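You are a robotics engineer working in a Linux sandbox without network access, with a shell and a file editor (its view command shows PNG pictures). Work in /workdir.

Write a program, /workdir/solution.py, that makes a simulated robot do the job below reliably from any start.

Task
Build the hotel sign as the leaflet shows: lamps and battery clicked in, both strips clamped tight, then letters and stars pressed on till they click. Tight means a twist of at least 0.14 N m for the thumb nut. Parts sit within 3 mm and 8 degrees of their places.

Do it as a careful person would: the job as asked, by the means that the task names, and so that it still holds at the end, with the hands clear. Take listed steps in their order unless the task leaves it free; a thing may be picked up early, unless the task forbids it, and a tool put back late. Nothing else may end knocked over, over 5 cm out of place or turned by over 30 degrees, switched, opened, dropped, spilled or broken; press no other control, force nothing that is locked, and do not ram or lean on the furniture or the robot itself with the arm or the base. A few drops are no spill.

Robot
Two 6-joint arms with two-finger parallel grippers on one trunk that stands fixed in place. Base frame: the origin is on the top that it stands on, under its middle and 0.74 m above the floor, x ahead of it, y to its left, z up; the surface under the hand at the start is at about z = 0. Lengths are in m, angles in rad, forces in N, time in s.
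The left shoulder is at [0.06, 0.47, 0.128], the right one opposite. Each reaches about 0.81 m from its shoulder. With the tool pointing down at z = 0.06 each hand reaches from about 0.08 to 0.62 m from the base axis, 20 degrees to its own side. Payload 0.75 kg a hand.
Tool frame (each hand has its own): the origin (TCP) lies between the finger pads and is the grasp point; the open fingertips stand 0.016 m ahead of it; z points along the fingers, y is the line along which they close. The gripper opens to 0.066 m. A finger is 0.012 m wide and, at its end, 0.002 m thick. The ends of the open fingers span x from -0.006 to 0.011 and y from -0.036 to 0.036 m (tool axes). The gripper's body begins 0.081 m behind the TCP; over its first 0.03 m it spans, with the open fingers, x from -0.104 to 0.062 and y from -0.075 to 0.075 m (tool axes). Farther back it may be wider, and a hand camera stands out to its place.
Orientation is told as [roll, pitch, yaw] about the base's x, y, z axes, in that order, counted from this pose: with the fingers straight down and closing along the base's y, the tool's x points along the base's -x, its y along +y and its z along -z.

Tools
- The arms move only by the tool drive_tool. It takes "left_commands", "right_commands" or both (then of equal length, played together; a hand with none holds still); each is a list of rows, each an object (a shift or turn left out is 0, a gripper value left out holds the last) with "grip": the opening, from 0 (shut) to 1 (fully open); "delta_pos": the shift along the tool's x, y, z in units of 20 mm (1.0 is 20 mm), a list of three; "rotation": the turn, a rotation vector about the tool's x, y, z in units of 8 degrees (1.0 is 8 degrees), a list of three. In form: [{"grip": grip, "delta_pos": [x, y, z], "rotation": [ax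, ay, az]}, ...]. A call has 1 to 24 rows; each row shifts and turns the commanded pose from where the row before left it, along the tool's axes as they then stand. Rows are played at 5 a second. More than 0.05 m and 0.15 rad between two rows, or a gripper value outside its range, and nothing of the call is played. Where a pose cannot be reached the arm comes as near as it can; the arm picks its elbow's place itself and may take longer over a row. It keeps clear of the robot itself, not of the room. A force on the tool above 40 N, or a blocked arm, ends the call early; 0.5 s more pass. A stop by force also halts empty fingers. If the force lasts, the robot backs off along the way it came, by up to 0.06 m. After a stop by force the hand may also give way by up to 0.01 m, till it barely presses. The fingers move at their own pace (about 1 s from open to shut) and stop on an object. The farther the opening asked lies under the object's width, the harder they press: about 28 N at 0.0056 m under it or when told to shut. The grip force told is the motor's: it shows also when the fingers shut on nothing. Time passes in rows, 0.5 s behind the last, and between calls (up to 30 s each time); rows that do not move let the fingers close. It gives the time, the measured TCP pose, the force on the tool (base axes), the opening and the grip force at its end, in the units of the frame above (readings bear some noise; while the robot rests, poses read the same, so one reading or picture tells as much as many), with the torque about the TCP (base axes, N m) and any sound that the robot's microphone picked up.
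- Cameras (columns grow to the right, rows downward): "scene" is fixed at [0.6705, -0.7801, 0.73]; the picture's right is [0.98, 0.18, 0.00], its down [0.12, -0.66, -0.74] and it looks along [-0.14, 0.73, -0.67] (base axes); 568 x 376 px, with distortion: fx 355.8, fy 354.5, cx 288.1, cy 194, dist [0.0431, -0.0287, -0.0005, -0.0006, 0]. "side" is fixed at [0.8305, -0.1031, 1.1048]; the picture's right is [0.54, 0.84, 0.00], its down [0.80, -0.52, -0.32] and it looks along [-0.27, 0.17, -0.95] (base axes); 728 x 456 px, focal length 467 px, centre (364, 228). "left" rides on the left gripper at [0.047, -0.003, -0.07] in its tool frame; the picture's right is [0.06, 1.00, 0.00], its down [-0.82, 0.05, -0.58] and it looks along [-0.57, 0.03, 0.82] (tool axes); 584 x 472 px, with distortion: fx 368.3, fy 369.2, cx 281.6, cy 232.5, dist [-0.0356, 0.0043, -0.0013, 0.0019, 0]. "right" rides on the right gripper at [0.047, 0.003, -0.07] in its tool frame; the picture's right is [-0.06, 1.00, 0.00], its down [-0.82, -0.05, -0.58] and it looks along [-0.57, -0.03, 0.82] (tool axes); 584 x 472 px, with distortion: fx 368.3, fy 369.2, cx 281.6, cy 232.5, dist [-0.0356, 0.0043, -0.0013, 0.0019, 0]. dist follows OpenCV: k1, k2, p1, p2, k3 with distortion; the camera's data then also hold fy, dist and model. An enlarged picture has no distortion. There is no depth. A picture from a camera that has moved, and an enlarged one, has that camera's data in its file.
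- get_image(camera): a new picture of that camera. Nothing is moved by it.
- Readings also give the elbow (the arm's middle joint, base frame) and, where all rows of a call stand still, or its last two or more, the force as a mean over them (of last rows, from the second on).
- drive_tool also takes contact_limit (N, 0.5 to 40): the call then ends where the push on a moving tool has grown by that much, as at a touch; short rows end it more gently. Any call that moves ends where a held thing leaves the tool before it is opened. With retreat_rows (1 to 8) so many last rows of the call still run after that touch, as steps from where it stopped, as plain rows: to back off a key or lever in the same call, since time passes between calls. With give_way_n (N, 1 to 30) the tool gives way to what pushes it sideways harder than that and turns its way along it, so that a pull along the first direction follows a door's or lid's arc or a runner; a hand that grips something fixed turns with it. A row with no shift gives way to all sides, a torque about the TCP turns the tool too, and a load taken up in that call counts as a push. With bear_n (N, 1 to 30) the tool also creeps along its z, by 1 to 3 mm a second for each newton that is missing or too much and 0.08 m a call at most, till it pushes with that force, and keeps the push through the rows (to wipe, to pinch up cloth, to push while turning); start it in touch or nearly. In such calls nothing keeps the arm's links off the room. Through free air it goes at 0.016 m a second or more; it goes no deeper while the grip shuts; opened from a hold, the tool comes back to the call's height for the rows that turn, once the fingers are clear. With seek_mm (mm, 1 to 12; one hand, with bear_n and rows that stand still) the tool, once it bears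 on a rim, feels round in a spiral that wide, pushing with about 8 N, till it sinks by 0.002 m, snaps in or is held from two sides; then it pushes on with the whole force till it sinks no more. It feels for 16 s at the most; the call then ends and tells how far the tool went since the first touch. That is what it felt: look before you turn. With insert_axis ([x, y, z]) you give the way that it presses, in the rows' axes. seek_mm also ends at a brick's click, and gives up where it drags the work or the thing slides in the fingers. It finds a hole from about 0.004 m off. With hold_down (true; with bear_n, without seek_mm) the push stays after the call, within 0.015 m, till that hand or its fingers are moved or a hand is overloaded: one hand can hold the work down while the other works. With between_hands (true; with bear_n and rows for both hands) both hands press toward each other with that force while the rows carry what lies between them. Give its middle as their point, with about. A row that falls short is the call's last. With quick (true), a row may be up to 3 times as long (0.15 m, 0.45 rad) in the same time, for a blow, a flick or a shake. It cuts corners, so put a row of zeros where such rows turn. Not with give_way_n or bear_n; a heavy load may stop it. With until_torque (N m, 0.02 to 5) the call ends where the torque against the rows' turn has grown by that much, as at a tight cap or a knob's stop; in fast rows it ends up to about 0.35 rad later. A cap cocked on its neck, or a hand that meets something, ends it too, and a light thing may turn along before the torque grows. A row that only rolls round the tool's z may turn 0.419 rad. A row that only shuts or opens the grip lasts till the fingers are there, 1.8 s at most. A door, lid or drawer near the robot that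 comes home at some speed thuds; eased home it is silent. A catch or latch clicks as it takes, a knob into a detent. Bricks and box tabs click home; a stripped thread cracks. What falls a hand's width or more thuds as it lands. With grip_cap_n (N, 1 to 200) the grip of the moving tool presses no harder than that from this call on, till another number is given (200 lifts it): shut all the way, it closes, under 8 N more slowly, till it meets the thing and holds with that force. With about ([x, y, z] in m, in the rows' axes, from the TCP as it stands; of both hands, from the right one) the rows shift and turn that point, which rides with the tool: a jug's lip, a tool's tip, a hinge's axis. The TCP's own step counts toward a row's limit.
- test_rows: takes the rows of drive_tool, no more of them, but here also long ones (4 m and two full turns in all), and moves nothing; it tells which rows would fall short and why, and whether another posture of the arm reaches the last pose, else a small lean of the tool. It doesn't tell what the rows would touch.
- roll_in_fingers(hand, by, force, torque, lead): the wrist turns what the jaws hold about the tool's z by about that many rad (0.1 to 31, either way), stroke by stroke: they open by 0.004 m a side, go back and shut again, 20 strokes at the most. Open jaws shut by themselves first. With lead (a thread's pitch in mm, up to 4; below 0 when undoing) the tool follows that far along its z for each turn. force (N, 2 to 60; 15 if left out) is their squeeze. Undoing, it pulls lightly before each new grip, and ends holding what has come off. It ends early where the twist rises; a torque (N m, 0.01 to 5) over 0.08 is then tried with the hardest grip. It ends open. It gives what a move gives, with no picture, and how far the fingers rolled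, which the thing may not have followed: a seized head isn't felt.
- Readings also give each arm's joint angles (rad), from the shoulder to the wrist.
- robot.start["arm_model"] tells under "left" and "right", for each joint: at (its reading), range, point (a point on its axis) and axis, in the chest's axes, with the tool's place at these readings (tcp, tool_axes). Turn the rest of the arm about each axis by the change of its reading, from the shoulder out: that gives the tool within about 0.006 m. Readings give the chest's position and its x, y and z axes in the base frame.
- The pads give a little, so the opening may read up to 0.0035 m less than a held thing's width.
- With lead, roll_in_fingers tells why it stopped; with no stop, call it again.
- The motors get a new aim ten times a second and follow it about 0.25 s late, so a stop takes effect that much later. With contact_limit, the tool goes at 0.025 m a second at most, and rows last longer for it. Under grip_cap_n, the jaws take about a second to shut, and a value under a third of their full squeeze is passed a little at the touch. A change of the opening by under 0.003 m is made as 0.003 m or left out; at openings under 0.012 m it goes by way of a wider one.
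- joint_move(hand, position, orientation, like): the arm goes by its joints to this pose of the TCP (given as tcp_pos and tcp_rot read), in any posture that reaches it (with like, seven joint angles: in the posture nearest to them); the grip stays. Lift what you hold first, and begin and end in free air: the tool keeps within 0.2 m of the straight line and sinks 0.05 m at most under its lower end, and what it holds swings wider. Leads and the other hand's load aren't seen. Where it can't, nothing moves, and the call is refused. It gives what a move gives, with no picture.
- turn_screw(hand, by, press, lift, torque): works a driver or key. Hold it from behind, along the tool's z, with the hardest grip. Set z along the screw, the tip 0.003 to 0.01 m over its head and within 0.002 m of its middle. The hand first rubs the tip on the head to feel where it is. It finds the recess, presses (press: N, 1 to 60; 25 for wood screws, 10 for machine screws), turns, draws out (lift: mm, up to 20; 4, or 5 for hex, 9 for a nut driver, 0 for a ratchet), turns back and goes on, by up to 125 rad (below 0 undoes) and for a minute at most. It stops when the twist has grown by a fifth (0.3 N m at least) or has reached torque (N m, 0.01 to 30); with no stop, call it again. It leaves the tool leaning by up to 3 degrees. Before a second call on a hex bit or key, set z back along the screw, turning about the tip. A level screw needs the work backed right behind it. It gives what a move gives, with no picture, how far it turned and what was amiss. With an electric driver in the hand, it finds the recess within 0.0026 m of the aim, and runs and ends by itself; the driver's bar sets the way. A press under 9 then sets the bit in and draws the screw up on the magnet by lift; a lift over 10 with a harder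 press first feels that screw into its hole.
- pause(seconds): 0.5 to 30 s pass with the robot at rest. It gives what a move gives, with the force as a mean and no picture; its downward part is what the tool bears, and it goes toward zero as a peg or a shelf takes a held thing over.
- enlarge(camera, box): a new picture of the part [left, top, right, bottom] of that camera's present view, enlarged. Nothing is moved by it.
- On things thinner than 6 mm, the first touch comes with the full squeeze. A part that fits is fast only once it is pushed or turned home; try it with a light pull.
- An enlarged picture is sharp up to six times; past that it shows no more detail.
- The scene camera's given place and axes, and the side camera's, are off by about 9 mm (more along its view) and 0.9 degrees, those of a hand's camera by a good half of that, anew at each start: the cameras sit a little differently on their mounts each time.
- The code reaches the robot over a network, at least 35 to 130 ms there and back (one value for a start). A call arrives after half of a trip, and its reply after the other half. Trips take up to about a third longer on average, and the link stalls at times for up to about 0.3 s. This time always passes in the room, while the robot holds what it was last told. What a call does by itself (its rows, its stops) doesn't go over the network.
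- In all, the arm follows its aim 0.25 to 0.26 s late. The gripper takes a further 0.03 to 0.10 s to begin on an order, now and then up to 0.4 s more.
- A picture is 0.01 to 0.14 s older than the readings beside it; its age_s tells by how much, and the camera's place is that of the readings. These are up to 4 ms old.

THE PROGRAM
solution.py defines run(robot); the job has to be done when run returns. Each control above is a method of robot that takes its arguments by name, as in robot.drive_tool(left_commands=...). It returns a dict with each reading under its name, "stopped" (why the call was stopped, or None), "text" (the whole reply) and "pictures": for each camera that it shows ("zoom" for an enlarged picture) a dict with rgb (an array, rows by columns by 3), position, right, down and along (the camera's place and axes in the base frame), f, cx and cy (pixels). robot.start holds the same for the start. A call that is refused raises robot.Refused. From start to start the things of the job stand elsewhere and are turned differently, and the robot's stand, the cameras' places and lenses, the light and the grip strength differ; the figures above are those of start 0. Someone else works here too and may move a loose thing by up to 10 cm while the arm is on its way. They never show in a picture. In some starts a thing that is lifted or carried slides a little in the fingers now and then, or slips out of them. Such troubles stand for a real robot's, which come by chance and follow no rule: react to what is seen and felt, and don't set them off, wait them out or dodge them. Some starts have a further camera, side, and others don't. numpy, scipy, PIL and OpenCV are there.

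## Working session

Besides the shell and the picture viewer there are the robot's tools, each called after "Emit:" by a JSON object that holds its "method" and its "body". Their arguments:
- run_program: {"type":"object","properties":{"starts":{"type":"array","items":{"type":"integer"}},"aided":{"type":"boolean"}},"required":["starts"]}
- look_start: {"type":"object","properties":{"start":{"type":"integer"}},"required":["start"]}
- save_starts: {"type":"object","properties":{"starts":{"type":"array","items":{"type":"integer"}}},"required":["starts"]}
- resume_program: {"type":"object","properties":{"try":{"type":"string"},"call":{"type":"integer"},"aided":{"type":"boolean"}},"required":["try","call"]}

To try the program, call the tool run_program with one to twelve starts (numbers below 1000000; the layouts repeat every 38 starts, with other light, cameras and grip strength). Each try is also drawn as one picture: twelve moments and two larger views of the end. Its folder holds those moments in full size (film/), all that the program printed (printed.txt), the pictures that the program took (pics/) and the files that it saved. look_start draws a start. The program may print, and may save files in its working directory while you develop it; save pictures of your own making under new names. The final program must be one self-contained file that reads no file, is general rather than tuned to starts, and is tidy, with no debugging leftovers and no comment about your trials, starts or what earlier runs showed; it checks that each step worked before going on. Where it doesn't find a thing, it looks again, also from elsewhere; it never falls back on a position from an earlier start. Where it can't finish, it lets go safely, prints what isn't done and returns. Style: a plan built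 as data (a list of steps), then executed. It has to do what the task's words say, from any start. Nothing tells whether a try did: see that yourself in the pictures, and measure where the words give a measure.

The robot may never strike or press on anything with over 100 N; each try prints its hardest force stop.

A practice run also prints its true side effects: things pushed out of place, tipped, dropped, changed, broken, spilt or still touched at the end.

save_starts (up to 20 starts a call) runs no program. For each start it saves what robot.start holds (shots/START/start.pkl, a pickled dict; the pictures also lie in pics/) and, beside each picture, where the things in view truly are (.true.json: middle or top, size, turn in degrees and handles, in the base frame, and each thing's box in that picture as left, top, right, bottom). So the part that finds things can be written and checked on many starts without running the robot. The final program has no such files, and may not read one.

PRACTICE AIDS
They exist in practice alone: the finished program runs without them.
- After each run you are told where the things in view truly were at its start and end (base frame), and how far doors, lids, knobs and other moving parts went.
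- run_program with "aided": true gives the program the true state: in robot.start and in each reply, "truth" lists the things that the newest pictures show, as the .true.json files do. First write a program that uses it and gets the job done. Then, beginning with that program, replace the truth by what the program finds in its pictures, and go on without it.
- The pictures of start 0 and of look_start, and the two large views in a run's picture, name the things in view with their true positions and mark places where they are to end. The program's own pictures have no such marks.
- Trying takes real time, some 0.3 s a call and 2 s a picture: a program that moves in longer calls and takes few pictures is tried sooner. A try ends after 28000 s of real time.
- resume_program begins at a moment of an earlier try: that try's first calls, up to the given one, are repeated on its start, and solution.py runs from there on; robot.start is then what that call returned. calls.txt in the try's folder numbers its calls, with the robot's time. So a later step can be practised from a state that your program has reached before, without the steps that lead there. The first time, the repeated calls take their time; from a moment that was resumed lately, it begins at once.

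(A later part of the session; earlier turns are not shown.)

```bash
cd /workdir && cat src/f_world.py src/g_scout.py
```

```text
# ---------------------------------------------------------------- what stands where

AREA = (0.10, 0.80, -0.72, 0.68)
COUNT = {"case": 1, "leaflet": 1, "board": 2, "star strip": 1, "letter strip": 1, "bar": 2,
         "battery": 1, "nut": 2, "lamp": 4, **dict.fromkeys("HOTEL", 1), "star": 3}
SYMMETRY = {"board": 2, "bar": 2, "battery": 2, "lamp": 2, "H": 2, "O": 2, "star": 5, "nut": 6}
FURNITURE = ("case", "leaflet", "board")
MARGINS = (1, 2, 4, 7, 11, 14)
LEVEL = spread((3, 3, 1.5), (0.7, 0.7, 4))
TILTED = spread((2, 2, 3), (12, 12, 4))
TOPPLED = 50 * DEG


def leaning(x, y, yaw):
    """The frame of the leaflet with the middle of its lower edge at x, y."""
    return flat(x, y, 3 * MM, yaw) @ frame(rz(TURN / 4) @ rx(60 * DEG))


def level(T, z=None):
    return flat(*T[:2, 3], T[2, 3] if z is None else z, yaw_of(T))


class Thing:
    def __init__(self, kind, pose):
        self.kind, self.pose, self.shape, self.misses = kind, pose, SHAPES[kind], 0

    @property
    def middle(self):
        return apply(self.pose, UP * self.shape.top / 2)

    def hull(self, view):
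        return cv2.convexHull(view.pixels(self.shape.point, self.pose).astype(np.float32))


class Relief:
    """The height of everything on the table, on a grid of 1 mm, widened by each of the margins."""

    STEP = 0.25 * MM

    def __init__(self, things):
        self.corner = np.array(AREA[::2])
        size = np.round((np.array(AREA[1::2]) - self.corner) / MM).astype(int)
        height = np.zeros(size[::-1], np.float32)
        for thing in things:
            T, shape = thing.pose, thing.shape
            if tilt_of(T) < 5 * DEG:
                M = np.c_[T[:2, :2] * shape.CELL, T[:2, :2] @ shape.corner + T[:2, 3] - self.corner] / MM
                layer = cv2.warpAffine(shape.height, M, tuple(size), flags=cv2.INTER_NEAREST, borderValue=-1)
                np.maximum(height, layer + np.float32(T[2, 3]), out=height)
            elif thing.kind != "leaflet":
                P = apply(T, shape.point)
                hull = cv2.convexHull(np.round((P[:, :2] - self.corner) / MM).astype(np.int32))
                np.maximum(height, cv2.fillConvexPoly(np.zeros_like(height), hull, P[:, 2].max()), out=height)
        height = cv2.convertScaleAbs(height, alpha=1 / self.STEP)
        self.maps = np.array([height] + [cv2.dilate(height, disc(r)) for r in MARGINS])
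        self.leaflets = [inv(t.pose) for t in things if t.kind == "leaflet"]

    def height(self, P, margin=-1):
        j, i = np.moveaxis(np.round((P[..., :2] - self.corner) / MM).astype(int), -1, 0)
        return self.STEP * self.maps[margin + 1, i.clip(0, self.maps.shape[1] - 1), j.clip(0, self.maps.shape[2] - 1)]

    def from_leaflet(self, P):
        gap = np.full(P.shape[:-1], np.inf)
        for T in self.leaflets:
            local = apply(T, P)
            gap = np.minimum(gap, np.linalg.norm(local - local.clip((-0.21, 0, -0.01), (0.21, 0.297, 0)), axis=-1))
        return gap

    def gaps(self, hand, T, opening):
        """How far the gripper stays above the table's things, with three margins, and how far
        gripper and arm stay from the leaflet."""
        points, finger, margin = GRIPPER
        P = apply(T, points) + finger * (T[:, :3, 1] * np.reshape(opening, (-1, 1)) / 2)[:, None]
        bottom = P[..., 2] - np.take(MARGINS, margin) * 0.4 * MM
        over = [(bottom - self.height(P, np.minimum(margin + k, 5))).min(-1) for k in range(3)]
        middles, radii = hand.spheres(hand.ik(T))
        beside = np.minimum(self.from_leaflet(P).min(-1) - 5 * MM, (self.from_leaflet(middles) - radii).min(-1))
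        return over, beside

    def cost(self, hand, T, opening, wary=6 * MM):
        """How awkward each of these poses of the tool is; infinite where it can't be taken."""
        shape = T.shape[:-2]
        T, opening = T.reshape(-1, 4, 4), np.broadcast_to(opening, shape).ravel()
        cost = hand.strain(T)
        reached = np.flatnonzero(np.isfinite(cost))
        for part in (reached[i:i + 300] for i in range(0, len(reached), 300)):
            over, beside = self.gaps(hand, T[part], opening[part])
            extra = 0.5 * (over[1] < -MM) + 0.3 * (over[2] < -MM) + 40 * np.maximum(wary + 0.015 - beside, 0)
            cost[part] += np.where((over[0] < -MM) | (beside < wary), np.inf, extra)
        return cost.reshape(shape)


class World:
    def __init__(self):
        self.things, self.built, self.reliefs = [], [], {}

    def of(self, kind):
        return [t for t in self.things if t.kind == kind]

    def build(self, built):
        """Note which parts are on the case, each with its seat."""
        self.built, shape = built, case_shape()
        for kind, seat in built:
            shape.add(SHAPES[kind], seat)
        self.of("case")[0].shape = shape.done()

    def mark_tray(self):
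        """The board that the strips lie on has rails."""
        for board in self.of("board"):
            for strip in self.of("star strip"):
                x, y, _ = apply(inv(board.pose), strip.pose[:3, 3])
                if abs(x) < 0.15 and abs(y) < 0.125 and board.shape is not TRAY:
                    board.shape, board.pose = TRAY, board.pose @ flat(0, 0, 0, math.pi * (y > 0))

    def relief(self, *without):
        things = [t for t in self.things if t not in without]
        key = tuple((t.shape, t.pose.round(3).tobytes()) for t in things)
        relief = self.reliefs.pop(key, None) or Relief(things)
        self.reliefs = dict(list(self.reliefs.items())[-3:] + [(key, relief)])
        return relief

    def ground(self):
        return self.relief(*(t for t in self.things if t.kind not in FURNITURE))

    def floor(self, kind, T):
        """The height at which a thing of this kind comes to lie at T."""
        if kind in FURNITURE:
            return 0.0
        P = apply(T, SHAPES[kind].point)
        return float(np.percentile(self.ground().height(P if kind in RAILED else (P + 3 * T[:3, 3]) / 4), 97))

    def settle(self, view, kind, T, cov):
        """Fit a loose thing that is near T as one that lies level, or else tilted or on its side."""
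        shape = SHAPES[kind]
        if kind == "leaflet":
            return view.track(shape, T, cov + spread(2, 1))
        pivot, eye = flat(0, 0, -shape.top), view.camera[:3, 3]
        ray = apply(T, UP * shape.top / 2) + UP * shape.top / 2 - eye
        rest = level(T)
        for _ in range(2):
            z = self.floor(kind, rest)
            rest = flat(*(eye + ray * (z + shape.top - eye[2]) / ray[2])[:2], z, yaw_of(T))
        fit = view.track(shape, rest, cov + carry(LEVEL, pivot), 2)
        if kind in FURNITURE + RAILED[:2] or not 0.25 < fit.support < 0.9:
            return fit
        others = []
        if self.uneven(kind, fit.pose):
            starts = [fit.pose] + [T] * (5 * DEG < tilt_of(T) < TOPPLED)
            others += [view.track(shape, S, cov + carry(TILTED, pivot), 3) for S in starts]
        if kind in ("lamp", "battery"):
            for k in (-1, 1):
                roll = frame(rx(k * TURN / 4), (0, k * shape.top / 2, shape.high[1]))
                others.append(view.track(shape, level(fit.pose, z) @ roll, carry(cov + LEVEL + spread(2, 0), roll), 3))
        return max([fit] + [f for f in others if f.evidence > 1.15 * fit.evidence and tilt_of(f.pose) > 5 * DEG],
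                   key=lambda f: (f is not fit, f.support + 0.04 * f.pose[:3, 2] @ T[:3, 2]))

    def uneven(self, kind, T):
        """Whether there is an edge or another thing here that a thing could be propped on."""
        size = norm(SHAPES[kind].high)
        others = (t for t in self.things if t.kind not in FURNITURE)
        beside = any(0.012 < norm(t.pose[:2, 3] - T[:2, 3]) < size + min(norm(t.shape.high), 0.03) for t in others)
        return beside or np.ptp(self.ground().height(apply(T, SHAPES[kind].point * 1.4))) > 2 * MM

    def guesses(self, view, kind, shape=None):
        """Places in a picture where a thing of this kind may be, each with a score."""
        shape, fold = shape or SHAPES[kind], SYMMETRY.get(kind, 1)
        if kind == "leaflet":
            plans = (Plan(view, leaning(x, 0, a * DEG), (-0.6, 0.6, -0.15, 0.4), 4 * MM)
                     for x, a in zip(*every((0.26, 0.29, 0.32, 0.35, 0.38), (-14, 0, 14))))
            found = [g for plan in plans for g in plan.search(shape, 0, np.arange(-9, 10, 3) * DEG, 1, 100)]
            return [(s, leaning(*(T[:3, 3] - T[:3, 1] * (T[2, 3] - 3 * MM) / T[2, 1])[:2], yaw_of(T) - TURN / 4))
                    for s, T in sorted(found, key=lambda g: -g[0])[:3]]
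        radius = norm(shape.high - shape.low) / 2
        cell = 1.5 * MM if radius < 0.1 else 4 * MM
        z, height = {"case": (14 * MM, 14 * MM), "board": (6 * MM, 6 * MM)}.get(kind, (19 * MM, shape.top))
        if (z, cell) not in view.plans:
            view.plans[z, cell] = Plan(view, flat(0, 0, z), AREA, cell)
        count = math.ceil(TURN / fold * radius / (2.5 * cell))
        return view.plans[z, cell].search(shape, height, np.arange(count) * TURN / fold / count, 8,
                                          50 if radius < 0.1 else 110)

    def find(self, views, wanted, doubt=spread(0, 0), anywhere=False):
        """Look in these pictures for so many more things of each kind, and note them."""
        guesses = []
        for view in views:
            guesses += [(score, kind, view, T) for kind in wanted if wanted[kind] > 0 for score, T in self.guesses(view, kind)
                        if score > 0.3 and not self.taken(view, kind, T, anywhere)]
            view.plans.clear()
        fits, tried = [], dict.fromkeys(wanted, 0)
        for score, kind, view, T in sorted(guesses, key=lambda g: -g[0]):
            if tried[kind] < 4 + 3 * wanted[kind]:
                tried[kind] += 1
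                fit = self.settle(view, kind, T, doubt)
                if kind == "case":
                    fit = max(fit, self.settle(view, kind, fit.pose @ flat(0, 0, 0, math.pi), doubt), key=lambda f: f.support)
                if fit.support > 0.6 and fit.share > (0.3 if kind in FURNITURE else 0.6):
                    fits.append((fit.support * min(fit.share, 1) ** 0.35 * fit.evidence ** 0.15, kind, view, fit))
        wanted, found = dict(wanted), []
        for _, kind, view, fit in sorted(fits, key=lambda f: -f[0]):
            if wanted[kind] > 0 and not self.taken(view, kind, fit.pose, anywhere):
                wanted[kind] -= 1
                found.append(Thing(kind, fit.pose))
                self.things.append(found[-1])
                found[-1].fit = fit
        return found

    def check(self, view):
        """Correct the loose things that a picture shows, and forget those that it should show but doesn't."""
        for thing in [t for t in self.things if t.kind not in ("case", "leaflet")]:
            if view.usable(view.pixels(thing.shape.point, thing.pose)).mean() > (0.4 if thing.kind == "board" else 0.8):
                fit = self.settle(view, thing.kind, thing.pose, spread(2, 2))
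                if fit.support > 0.55:
                    thing.pose = fit.pose
                else:
                    self.things.remove(thing)

    def taken(self, view, kind, T, anywhere):
        """Whether something known already shows where this thing would be."""
        uv = tuple(view.pixels(UP * SHAPES[kind].top, T))
        if kind in ("case", "leaflet"):
            return False
        if kind == "board":
            return any(norm(t.pose[:3, 3] - T[:3, 3]) < 0.25 for t in self.things if t.kind in ("board", "case"))
        others = [t for t in self.things if t.kind != "board" and not (anywhere and t.kind == "case")]
        others += [Thing(kind, case.pose @ seat) for case in self.of("case") for like, seat in self.built if like == kind]
        return any(cv2.pointPolygonTest(t.hull(view), uv, True) > -4 for t in others)


# ---------------------------------------------------------------- getting about and looking round

class Trouble(Exception):
    """Something did not go as it should; the step may be tried again."""


class OutOfReach(Trouble):
    """The case has to stand elsewhere for this step."""


CLEAR = 0.075
LOOKOUTS = ((0.52, 0.30, 0.42), (0.60, 0.18, 0.30), (0.60, 0.40, 0.30), (0.40, 0.38, 0.30), (0.40, 0.14, 0.30))


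class Scout:
    """Moves the hands through free air and keeps the picture of the world up to date."""

    def __init__(self, robot):
        self.robot, self.world = robot, World()
        self.hands = self.left, self.right = Hand(robot, "left"), Hand(robot, "right")
        self.calibration = Calibration(self.hands)
        self.expected = dict(COUNT)

    @property
    def case(self):
        return self.world.of("case")[0]

    def missing(self, *kinds):
        return {kind: self.expected[kind] - len(self.world.of(kind)) for kind in kinds or self.expected}

    # moving

    def headroom(self, hand, path):
        """The least room that a hand and its load have along a path of joint angles."""
        relief = self.world.relief(hand.load)
        q = np.vstack([np.linspace(a, b, 4 + int(14 * np.abs(b - a).max())) for a, b in zip(path, path[1:])])
        T = hand.fk(q + hand.error)
        over, beside = relief.gaps(hand, T, hand.width)
        room = np.minimum(over[2] - 0.012, beside - 0.006)
        if hand.load:
            P = apply(T @ hand.hold, hand.load.shape.point[::7])
            room = np.minimum(room, np.minimum(P[..., 2] - relief.height(P, 5), relief.from_leaflet(P)).min(-1) - 0.012)
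        return room.min() - min(room[0], room[-1], 0)

    def travel(self, hand, T):
        """Take a hand to T by its joints, raising the arm on the way as far as is needed."""
        for other in self.hands:
            if other is not hand:
                self.park(other)
        self.swing(hand, T)

    def swing(self, hand, T):
        self.rise(hand)
        start, goal, paths = hand.q, hand.joints_for(T), []
        for lift in (0, 0.08, 0.16, 0.3, 0.5):
            up = np.array([0, -lift, 0, 0, 0, 0])
            paths += [[start, goal]] if not lift else [[start, goal + up, goal], [start, start + up, goal],
                                                        [start, start + up, goal + up, goal]]
        for q in max(paths, key=lambda path: min(self.headroom(hand, path), -1e-4))[1:]:
            hand.jump(np.clip(q, LOW, HIGH) + hand.lag.mean(0))
        hand.parked = False
        if hand.reply["stopped"] and norm(hand.q - goal) > 0.1:
            raise Trouble("the arm was stopped on its way")

    def rise(self, hand, height=CLEAR):
        start, way = hand.pose, height - hand.tip[2]
        if way > 0.008:
            hand.glide(above(start, min(way, 0.03)), above(start, way))

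    def park(self, hand):
        if not hand.parked:
            self.swing(hand, tool_at((0.37, 0.45 * hand.side, 0.22), hand.side * -0.3))
            hand.parked = True

    # looking

    def viewpoint(self, hand, point, distance, slant=0.0, heading=None):
        """A pose from which the hand's camera has this point in its view."""
        yaw, lean, far = every(np.arange(24) * 15 * DEG, np.arange(-15, 41, 5) * DEG, (1, 1.2, 1.5))
        T = tool_at((0, 0, 0), yaw, lean)
        camera = T @ hand.mount
        ray = camera[:, :3, :3] @ unit(np.array([0, -0.1, 1]))
        T = shifted(T, np.asarray(point) - (distance * far)[:, None] * ray - camera[:, :3, 3])
        cost = 3 * np.abs(np.arccos(-ray[:, 2]) - slant) + 4 * (far - 1) + 0.2 * np.abs(hand.ik(T) - hand.q).max(1)
        cost += 0.4 * self.world.relief().cost(hand, T, OPEN, 0.025)
        cost += np.where(apply(T, TIP[None])[:, 0, 2] < CLEAR, np.inf, 0)
        if heading is not None:
            cost += 2 * np.abs(wrap(yaw - heading))
        return T[cost.argmin()] if np.isfinite(cost.min()) else None

    def peek(self, hand, point, distance, slant=0.0, heading=None):
        """Go and take a picture of a point; a list with that picture, or an empty one."""
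        T = self.viewpoint(hand, point, distance, slant, heading)
        if T is None:
            return []
        self.travel(hand, T)
        hand.spread()
        return [hand.look()]

    def see_case(self, hand, view, doubt=spread((3, 3, 0.5), (0.3, 0.3, 1)), touched=True, anew=True):
        """Find the case in a picture, anew if it has been moved, and learn from it."""
        case = self.case
        unsure = self.calibration.unsure(hand, case.pose)
        fit = view.track(case.shape, case.pose, doubt + unsure)
        if anew and fit.support < 0.62:
            starts = [case.pose] + [T for _, T in self.world.guesses(view, case.kind, case.shape)[:3]]
            starts += [T @ flat(0, 0, 0, math.pi) for T in starts[1:]]
            wide = spread((8, 8, 1), (0.3, 0.3, 3)) + unsure
            other = max((view.track(case.shape, level(T, 0), wide) for T in starts), key=lambda f: f.support * f.share ** 0.3)
            fit = other if other.support > max(fit.support + 0.08, 0.6) else fit
        if fit.support < 0.5:
            return None
        seen = self.calibration.learn(hand, view, fit, touched)
        case.pose = level(seen, 0)
        return seen

    def calibrate(self, hand):
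        heading = math.atan2(*(self.case.pose[:3, 3] - hand.shoulder)[1::-1])
        seen = 0
        for distance, slant, turn in ((0.25, 30, 0.9), (0.22, 45, 0), (0.25, 30, -0.9), (0.3, 15, 1.6), (0.3, 15, -1.6)):
            if seen < 3:
                for view in self.peek(hand, self.case.pose[:3, 3], distance, slant * DEG, heading + turn * hand.side):
                    seen += self.see_case(hand, view, touched=False) is not None
        if seen < 2:
            raise Trouble(f"the {hand.name} hand's camera can't make out the case")

    def find_case(self):
        for hand in (self.right, self.left):
            for y in (-0.04, -0.16, 0.08):
                for view in self.peek(hand, (0.52, y, 0), 0.36, 20 * DEG):
                    if self.world.find([view], {"case": 1}, spread((5, 5, 8), (4, 4, 0))):
                        return self.see_case(hand, view, spread(8, 3))
        raise Trouble("the case is nowhere to be seen")

    def find_leaflet(self, hand):
        """The arms pass close over the leaflet's corners, so its place has to be known well."""
        world = self.world
        rough = world.of("leaflet")
        middle = np.mean([apply(t.pose, (0, 0.06, 0)) for t in rough], 0)
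        for shift in (0, 0.12, -0.12):
            views = self.peek(hand, middle + (0, shift, 0), 0.36, 15 * DEG)
            if world.find(views, {"leaflet": 1}, spread((10, 4, 4), 1.5)):
                world.things = [t for t in world.things if t not in rough]
                return

    def find_all(self, views, anywhere=False):
        world = self.world
        world.find(views, self.missing("board"), spread((3, 3, 1), 1))
        world.find(views, self.missing(*RAILED[:2]), spread((3, 3, 8), 0), anywhere)
        world.mark_tray()
        world.find(views, {kind: n for kind, n in self.missing().items() if kind not in FURNITURE}, anywhere=anywhere)

    def nearer(self, point):
        return min(self.hands, key=lambda hand: norm(point - hand.shoulder))

    def hunt(self, kind, near, tries):
        """Look for a missing thing from ever more places, beginning with those near a point."""
        places = [np.r_[near[:2], 0]] + list(stack(*every((0.3, 0.42, 0.54, 0.66), np.arange(-0.54, 0.55, 0.12)), 0))
        for k, place in enumerate(sorted(places, key=lambda p: norm(p - places[0]))[:tries]):
            if self.missing(kind)[kind] > 0:
                self.find_all(self.peek(self.nearer(place), place, 0.25, 15 * DEG * (k % 2)), anywhere=tries > 12)

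    def home(self, kind):
        """The middle of the board on which a kind is handed out."""
        tray = kind in RAILED + ("battery", "nut")
        boards = [t.pose[:3, 3] for t in self.world.of("board") if (t.shape is TRAY) == tray]
        return boards[0] if boards else self.case.pose[:3, 3]

    def survey(self):
        world = self.world
        if not world.find([View(self.robot.start["pictures"]["scene"])], {"leaflet": 1}, spread((12, 8, 8), 2)):
            world.things += [Thing("leaflet", leaning(x, y, 0)) for x in (0.29, 0.35) for y in (-0.17, 0.17)]
        self.find_case()
        for hand in (self.right, self.left):
            self.calibrate(hand)
            if hand is self.right:
                self.find_leaflet(hand)
            self.find_all([view for x, y, distance in LOOKOUTS
                           for view in self.peek(hand, (x, y * hand.side, 0), distance)])
        for kind in self.expected:
            if kind not in FURNITURE:
                self.hunt(kind, self.home(kind), 10)
```

```bash
cd /workdir && cat src/h_plan.py
```

```text
# ---------------------------------------------------------------- choosing grips and ways

def either_height(*grips):
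    return [(x, y, z, way, width, dislike + extra) for x, y, way, width, dislike in grips
            for z, extra in ((4, 0), (7, 0.3))]


# Where the fingertips go (mm), the direction in which they close (degrees), the width, the dislike.
STRIP_GRIPS = [(0, 0, 0.3, 90, 50, 0)]
GRIPS = {
    "case": [(x, 0, 12, 90, 26, abs(x) / 200) for x in range(-100, 101, 25)]
    + [(x, y, 13, 90, 4, 0.6 + abs(x) / 200) for x in range(-90, 91, 45) for y in (-59, 59)]
    + [(x, y, 13, 0, 21, 1) for x in (-131.5, 131.5) for y in (-ROW, ROW)],
    "lamp": either_height((0, 0, 90, 18, 0), (0, 0, 0, 42, 0.2)),
    "battery": either_height((0, 0, 90, 28, 0), (0, 0, 0, 56, 0.3)),
    "letter strip": STRIP_GRIPS,
    "star strip": STRIP_GRIPS,
    "bar": [(0, 0, 1, 0, 20, 0)],
    "nut": [(0, 0, 4, way, 22, 0) for way in range(0, 180, 30)],
    "H": either_height((0, 0, 0, 34, 0), (-12, 0, 90, 40, 2), (12, 0, 90, 40, 2)),
    "O": either_height((0, 0, 0, 34, 0), (0, 0, 90, 40, 0.1)),
    "T": either_height((0, 0, 90, 40, 0), (0, 0, 0, 10, 0.2)),
    "E": either_height((-10, 0, 90, 40, 0), (-2.5, 0, 0, 29, 0.6)),
    "L": either_height((-11, 0, 90, 40, 0), (-12, 2, 0, 10, 0.2)),
    "star": [(3 * math.cos(way * DEG), 3 * math.sin(way * DEG), 4, way, 32, 0) for way in range(90, 450, 72)],
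}
LEANS = np.array([0, 8, 15, 22, 28, 33, 37, 40, 43, 46, 55, 62, 70])
RELAY = 1.5
SPIN = np.arange(-2.8, 2.81, 0.2)


def holds_of(grips, most=46):
    """Frames of the tool on a thing, with the width and the dislike of each."""
    x, y, z, way, width, dislike = np.array(grips, float).T
    leans = LEANS[LEANS <= most] * DEG
    k, flip, lean = every(np.arange(len(x)), (-90, 90), np.r_[-leans[1:], leans])
    T = tool_at(stack(x[k], y[k], z[k] + 4 * np.abs(np.sin(lean))) * MM, (way[k] + flip) * DEG, lean)
    return shifted(T, T[:, :3, 2] * (3.5 * MM, 3.5 * MM, 0)), width[k] * MM, dislike[k]


def firmness(kind, holds):
    """How little these holds are liked for setting a thing in; infinite where they aren't a proper grip."""
    x, y, z, way, _, dislike = np.array(GRIPS[kind], float).T
    pad = apply(holds, [TIP - UP * 3.5 * MM])[:, 0] / MM
    closing = np.c_[np.cos(way * DEG), np.sin(way * DEG), 0 * way]
    if kind == "nut":
        square, aside = np.abs(holds[:, 2:3, 1]) < 0.1, np.linalg.norm(pad[:, :2], axis=1, keepdims=True) + 0 * x
    else:
        square = np.abs(holds[:, :3, 1] @ closing.T) > math.cos(7 * DEG)
        aside = np.abs((pad[:, :1] - x) * closing[:, 1] - (pad[:, 1:2] - y) * closing[:, 0])
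    higher = pad[:, 2:] - 3.5 - z
    return np.where(square & (aside < 5.5) & (-3 < higher) & (higher < 2.8), dislike, np.inf).min(1)


def turns_of(kind):
    fold = SYMMETRY.get(kind, 1)
    return flat(0, 0, 0, np.arange(fold) * TURN / fold)


def longest_run(good):
    edges = np.flatnonzero(np.diff(np.r_[0, good, 0])).reshape(-1, 2)
    return slice(*max(edges, key=np.ptp, default=(0, 0)))


class Planner(Scout):
    """Weighs grips, places to put a thing down on its way, and places for the case."""

    def reach(self, hand, T, opening, relief):
        """How awkward it is to come down to these poses of the tool."""
        lean = np.arccos(np.clip(-T[..., 2, 2], -1, 1)) / (30 * DEG)
        cost = relief.cost(hand, T, opening) + lean ** 2 * np.where(T[..., 2, 0] < 0, 0.7, 0.35)
        cost += 2 * np.abs(T[..., 2, 1])
        reached = np.isfinite(cost)
        cost[reached] += 0.3 * relief.cost(hand, above(T[reached], CLEAR), OPEN)
        return cost

    def effort(self, hand, P):
        """A rough measure of the same, from the place alone."""
        far = np.linalg.norm(P[..., :2] - hand.shoulder[:2], axis=-1)
        gap = self.world.ground().from_leaflet(P * (1, 1, 0) + UP * 0.1)
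        return (np.maximum(far - 0.52, 0) / 0.08) ** 2 + 25 * np.maximum(0.13 - gap, 0)

    def picks(self, hand, thing):
        """Poses of the tool for taking a thing, with their openings, widths and costs."""
        toppled = tilt_of(thing.pose) > TOPPLED
        holds, width, dislike = holds_of(GRIPS[thing.kind], 70 if toppled else 46)
        ways = [(thing.pose, 15 * MM, 0), (thing.pose, 7 * MM, 0.5)]
        if not toppled and thing.kind not in RAILED:
            upright = flat(*thing.middle[:2], thing.pose[2, 3], yaw_of(thing.pose))
            nearer = unit((hand.shoulder - thing.middle) * (1, 1, 0)) * MM
            ways += [(shifted(upright, short * nearer) @ flat(0, 0, 0, twist * DEG), 22 * MM, 0.6 + abs(twist) / 15 + short / 4)
                     for twist in (-30, -15, 0, 15, 30) for short in (0, 7)]
        T = np.concatenate([pose @ holds for pose, _, _ in ways])
        opening = np.concatenate([np.minimum(width + extra, OPEN) for _, extra, _ in ways])
        cost = np.concatenate([0.3 * dislike + extra for _, _, extra in ways])
        cost += self.reach(hand, T, opening, self.world.relief(thing))
        good = np.isfinite(cost)
        return T[good], opening[good], np.tile(width, len(ways))[good], cost[good]

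    def seating(self, hand, kind, holds, width, seat, relief):
        """Costs of setting a thing in with these holds, for each way round that it fits."""
        cost = np.tile(firmness(kind, holds), (len(turns_of(kind)), 1))
        firm = np.isfinite(cost[0])
        cost[:, firm] += 2 * self.reach(hand, seat @ turns_of(kind)[:, None] @ holds[firm], width[firm] + 4 * MM, relief)
        return cost

    def spots(self, radius, *without):
        """Level places within the working area that have this much room round them."""
        relief = self.world.relief(*without)
        height = relief.maps[0] * np.float32(relief.STEP)
        even = cv2.morphologyEx(height, cv2.MORPH_GRADIENT, np.ones((3, 3))) < 1.5 * MM
        room = cv2.distanceTransform((even & (height < 9 * MM)).astype(np.uint8), cv2.DIST_L2, 3) * MM
        P = stack(*every(np.arange(0.30, 0.62, 0.0125), np.arange(-0.42, 0.43, 0.0125)), 0)
        j, i = np.round((P[:, :2] - relief.corner) / MM).astype(int).T
        P[:, 2] = height[i, j]
        good = (room[i, j] > radius + 6 * MM) & (relief.from_leaflet(P) > radius + 0.02)
        return P[good], 20 * np.maximum(radius + 0.03 - room[i, j][good], 0)

    def rests(self, giver, thing, seat):
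        """Poses in which a hand may put a thing down, and what it costs to go on from each to the seat."""
        kind, relief, chosen = thing.kind, self.world.relief(thing), []
        places, tight = self.spots(min(norm(thing.shape.high), 0.032), thing)
        for taker in self.hands:
            for k in np.argsort(self.effort(giver, places) + self.effort(taker, places) + tight):
                if len(chosen) < (7 if taker is self.left else 12) and all(norm(places[k] - c) > 0.03 for c in chosen):
                    chosen.append(places[k])
        k, yaw = every(np.arange(len(chosen)), np.arange(18) * 20 * DEG)
        poses = flat(*np.reshape(chosen, (-1, 3))[k].T, yaw)
        under = relief.height(apply(poses, thing.shape.point[::5]), 2)
        poses = poses[(np.abs(under - poses[:, 2:3, 3]) < 1.5 * MM).all(1)]
        holds, width, _ = holds_of(GRIPS[kind], 37)
        cost = np.full(len(poses), np.inf if seat is not None else 0.0)
        for hand in self.hands if seat is not None else ():
            last = self.seating(hand, kind, holds, width, seat, relief).min(0)
            best = [i for i in np.argsort(last)[:16] if np.isfinite(last[i])]
            take = self.reach(hand, poses[:, None] @ holds[best], np.minimum(width[best] + 15 * MM, OPEN), relief)
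            cost = np.minimum(cost, (take + last[best]).min(1, initial=np.inf))
        poses, cost = poses[np.isfinite(cost)], cost[np.isfinite(cost)] + RELAY
        if tilt_of(thing.pose) > TOPPLED:
            rocked = frame(rx(np.array([-25, 25]) * DEG), UP * thing.shape.high[1] * math.sin(25 * DEG))
            poses, cost = (poses[:, None] @ rocked).reshape(-1, 4, 4), np.repeat(cost, 2)
        return poses, cost

    def onward(self, hand, thing, holds, width, before, seat, reluctance=0.0):
        """The best way on with one of these holds: its cost, the hold's index, the pose to bring the
        thing to, and the turn in its seat, which is None if that pose is only a rest."""
        relief, best = self.world.relief(thing), (np.inf, None, None, None)
        if seat is not None and len(holds):
            cost = before + self.seating(hand, thing.kind, holds, width, seat, relief)
            turn, k = np.unravel_index(cost.argmin(), cost.shape)
            best = cost.min(), k, seat @ turns_of(thing.kind)[turn], turns_of(thing.kind)[turn]
        if len(holds) and best[0] > before.min() + RELAY + 0.5 + reluctance:
            poses, after = self.rests(hand, thing, seat)
            some = np.argsort(before)[:30]
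            cost = self.reach(hand, poses[:, None] @ holds[some], np.minimum(width[some] + 10 * MM, OPEN), relief)
            cost += before[some] + after[:, None] + reluctance
            if cost.min(initial=np.inf) < best[0]:
                rest, k = np.unravel_index(cost.argmin(), cost.shape)
                best = cost.min(), some[k], poses[rest], None
        return best

    def route(self, thing, seat):
        """The best start for bringing a thing to its seat: hand, pose of the tool and opening."""
        best = np.inf, (None, None, None)
        for hand in sorted(self.hands, key=lambda h: norm(h.shoulder - thing.middle)):
            T, opening, width, cost = self.picks(hand, thing)
            cost += 0.1 * np.abs(hand.ik(T) - hand.q).max(1, initial=0)
            if cost.min(initial=np.inf) < best[0]:
                total, k, _, _ = self.onward(hand, thing, inv(thing.pose) @ T, width, cost, seat)
                if total < best[0]:
                    best = total, (hand, T[k], opening[k])
        return best[1]

    def spindle(self, hand, seat, relief):
        """Joint angles that turn the upright tool about a nut, as far as it is free to, and their cost."""
        q = np.tile(hand.ik(frame(DOWN, seat[:3, 3] + UP * (TIP[2] + 4 * MM))), (len(SPIN), 1))
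        q[:, 5] = SPIN
        cost = relief.cost(hand, hand.fk(q), 34 * MM)
        run = longest_run(np.isfinite(cost))
        if run.stop - run.start < 8 or norm(hand.fk(q[0])[:2, 3] - seat[:2, 3]) > MM:
            return q[:0], np.inf
        return q[run], 2 * cost[run].mean() + 2 * (1 - len(cost[run]) / len(SPIN))

    # the case

    def slides(self):
        """A grid of poses round the case's, whether it has room at each, and the cost of sliding it there."""
        relief, here = self.world.relief(self.case), self.case.pose
        steps, turns = np.arange(-22, 23) * 0.0125, np.arange(-24, 25) * 7.5 * DEG
        poses = flat(*np.meshgrid(here[0, 3] + steps, here[1, 3] + steps, indexing="ij"), 0, 0)[:, :, None]
        poses = poses @ flat(0, 0, 0, yaw_of(here) + turns)
        outline = Shape(14).mark(box(-142, 142, -61, 61), 15, ANY).solid(box(0, 1, 0, 1), 0).done().point
        toll = np.zeros(poses.shape[:3])
        for k in range(len(turns)):
            P = apply(poses[:, :, k], outline)
            gap = relief.from_leaflet(P).min(-1)
            hits = [(relief.height(P, margin) > MM).any(-1) | (gap < 0.012 + MARGINS[margin] * MM) for margin in (1, 3, 5)]
            outside = (P[..., 0].min(-1) < 0.26) | (poses[:, :, k, 0, 3] > 0.62) | (np.abs(P[..., 1]).max(-1) > 0.4)
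            toll[:, :, k] = 40 * hits[0] + 6 * (hits[1] | outside) + 0.5 * hits[2]
        way = np.full(toll.shape, 1e4)
        way[22, 22, 24] = 0
        lengths = np.linalg.norm(np.indices((3, 3, 3)) - 1, axis=0)
        for _ in range(70):
            way = np.minimum(way, ndimage.grey_erosion(way, structure=-lengths, mode="nearest") + toll)
        return poses, toll < 1, way

    def case_path(self, jobs):
        """Poses through which to slide the case so that these parts are easier to set in; none if it is well placed."""
        world, (poses, free, way) = self.world, self.slides()
        relief, sparse = world.relief(self.case), np.zeros_like(free)
        sparse[::2, :, ::2] = sparse[1::2, ::2, 1::2] = True
        cells = np.vstack([(22, 22, 24), np.argwhere(free & sparse & (way < 250))])
        cases, toll = poses[tuple(cells.T)], 0.02 * way[tuple(cells.T)] + 1.0 * (way[tuple(cells.T)] > 0)
        places, tight = self.spots(0.027, self.case)
        tight += self.effort(self.left, places) + self.effort(self.right, places)
        best = np.argsort(tight)[:120]
        covered = (np.abs(apply(inv(cases), places[best])[..., :2]) < (0.18, 0.10)).all(-1)
        relay = RELAY + np.where(covered, 20, tight[best]).min(1, initial=20)

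        def total(measure, some):
            cost = toll[some]
            for kind, seat in jobs:
                owner = self.nearer(self.home(kind))
                passing = relay[some] + 5 * (kind in RAILED)
                cost = cost + np.minimum(np.min([measure(hand, kind, cases[some] @ seat) + passing * (hand is not owner)
                                                 for hand in self.hands], 0), 25)
            return cost

        def exact(hand, kind, seats):
            holds, width, _ = holds_of(GRIPS[kind][:1] if kind == "nut" else GRIPS[kind], 33)
            cost = np.array([self.seating(hand, kind, holds, width, seat, relief).min() for seat in seats])
            if kind == "nut":
                cost += [min(self.spindle(other, seat, relief)[1] for other in self.hands) for seat in seats]
            return cost

        rough = total(lambda hand, kind, seats: self.effort(hand, seats[:, :3, 3]) * (2 if kind == "nut" else 1),
                      np.arange(len(cases)))
        some = [0]
        for k in np.argsort(rough):
            if len(some) < 40 and np.abs(cells[some] - cells[k]).max(1).min() > 1:
                some.append(k)
        cell, path = cells[some[total(exact, np.array(some)).argmin()]], []
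        while way[tuple(cell)] > 0:
            path.insert(0, poses[tuple(cell)])
            near = (cell + stack(*every(*[(-1, 0, 1)] * 3))).clip(0, np.array(way.shape) - 1)
            lower = way[tuple(near.T)] < way[tuple(cell)]
            cell = near[np.where(lower, way[tuple(near.T)] + np.linalg.norm(near - cell, axis=1), np.inf).argmin()]
        return path

    def case_grip(self, path):
        """The hand, hold and width that slide the case farthest along a path, and how far that is."""
        strips = [(x, seat[1, 3] / MM, RIM + 0.5, 90, 50, abs(x) / 200)
                  for kind, seat in self.world.built if kind in RAILED[:2] for x in range(-90, 91, 30)]
        holds, width, dislike = holds_of(GRIPS["case"] + strips)
        best = np.inf, None, None, None, 0
        for hand in self.hands:
            start = dislike + self.reach(hand, self.case.pose @ holds, np.minimum(width + 12 * MM, OPEN), self.world.relief())
            good = np.flatnonzero(np.isfinite(start))
            T = np.array([self.case.pose] + path)[:, None] @ holds[good]
            cost = self.reach(hand, T, width[good] + 12 * MM, self.world.relief(self.case))[1:]
            cost[np.abs(np.diff(hand.ik(T), axis=0)).max(-1) > 1] = np.inf
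            count = np.isfinite(np.cumsum(cost, 0)).sum(0)
            for k, n in zip(good, count):
                if n:
                    score = start[k] + cost[:n, good == k].mean() + 8 * (1 - n / len(path)) + 1.0 * (n < len(path))
                    best = min(best, (score, hand, holds[k], width[k], n), key=lambda b: b[0])
        return best[1:]
```

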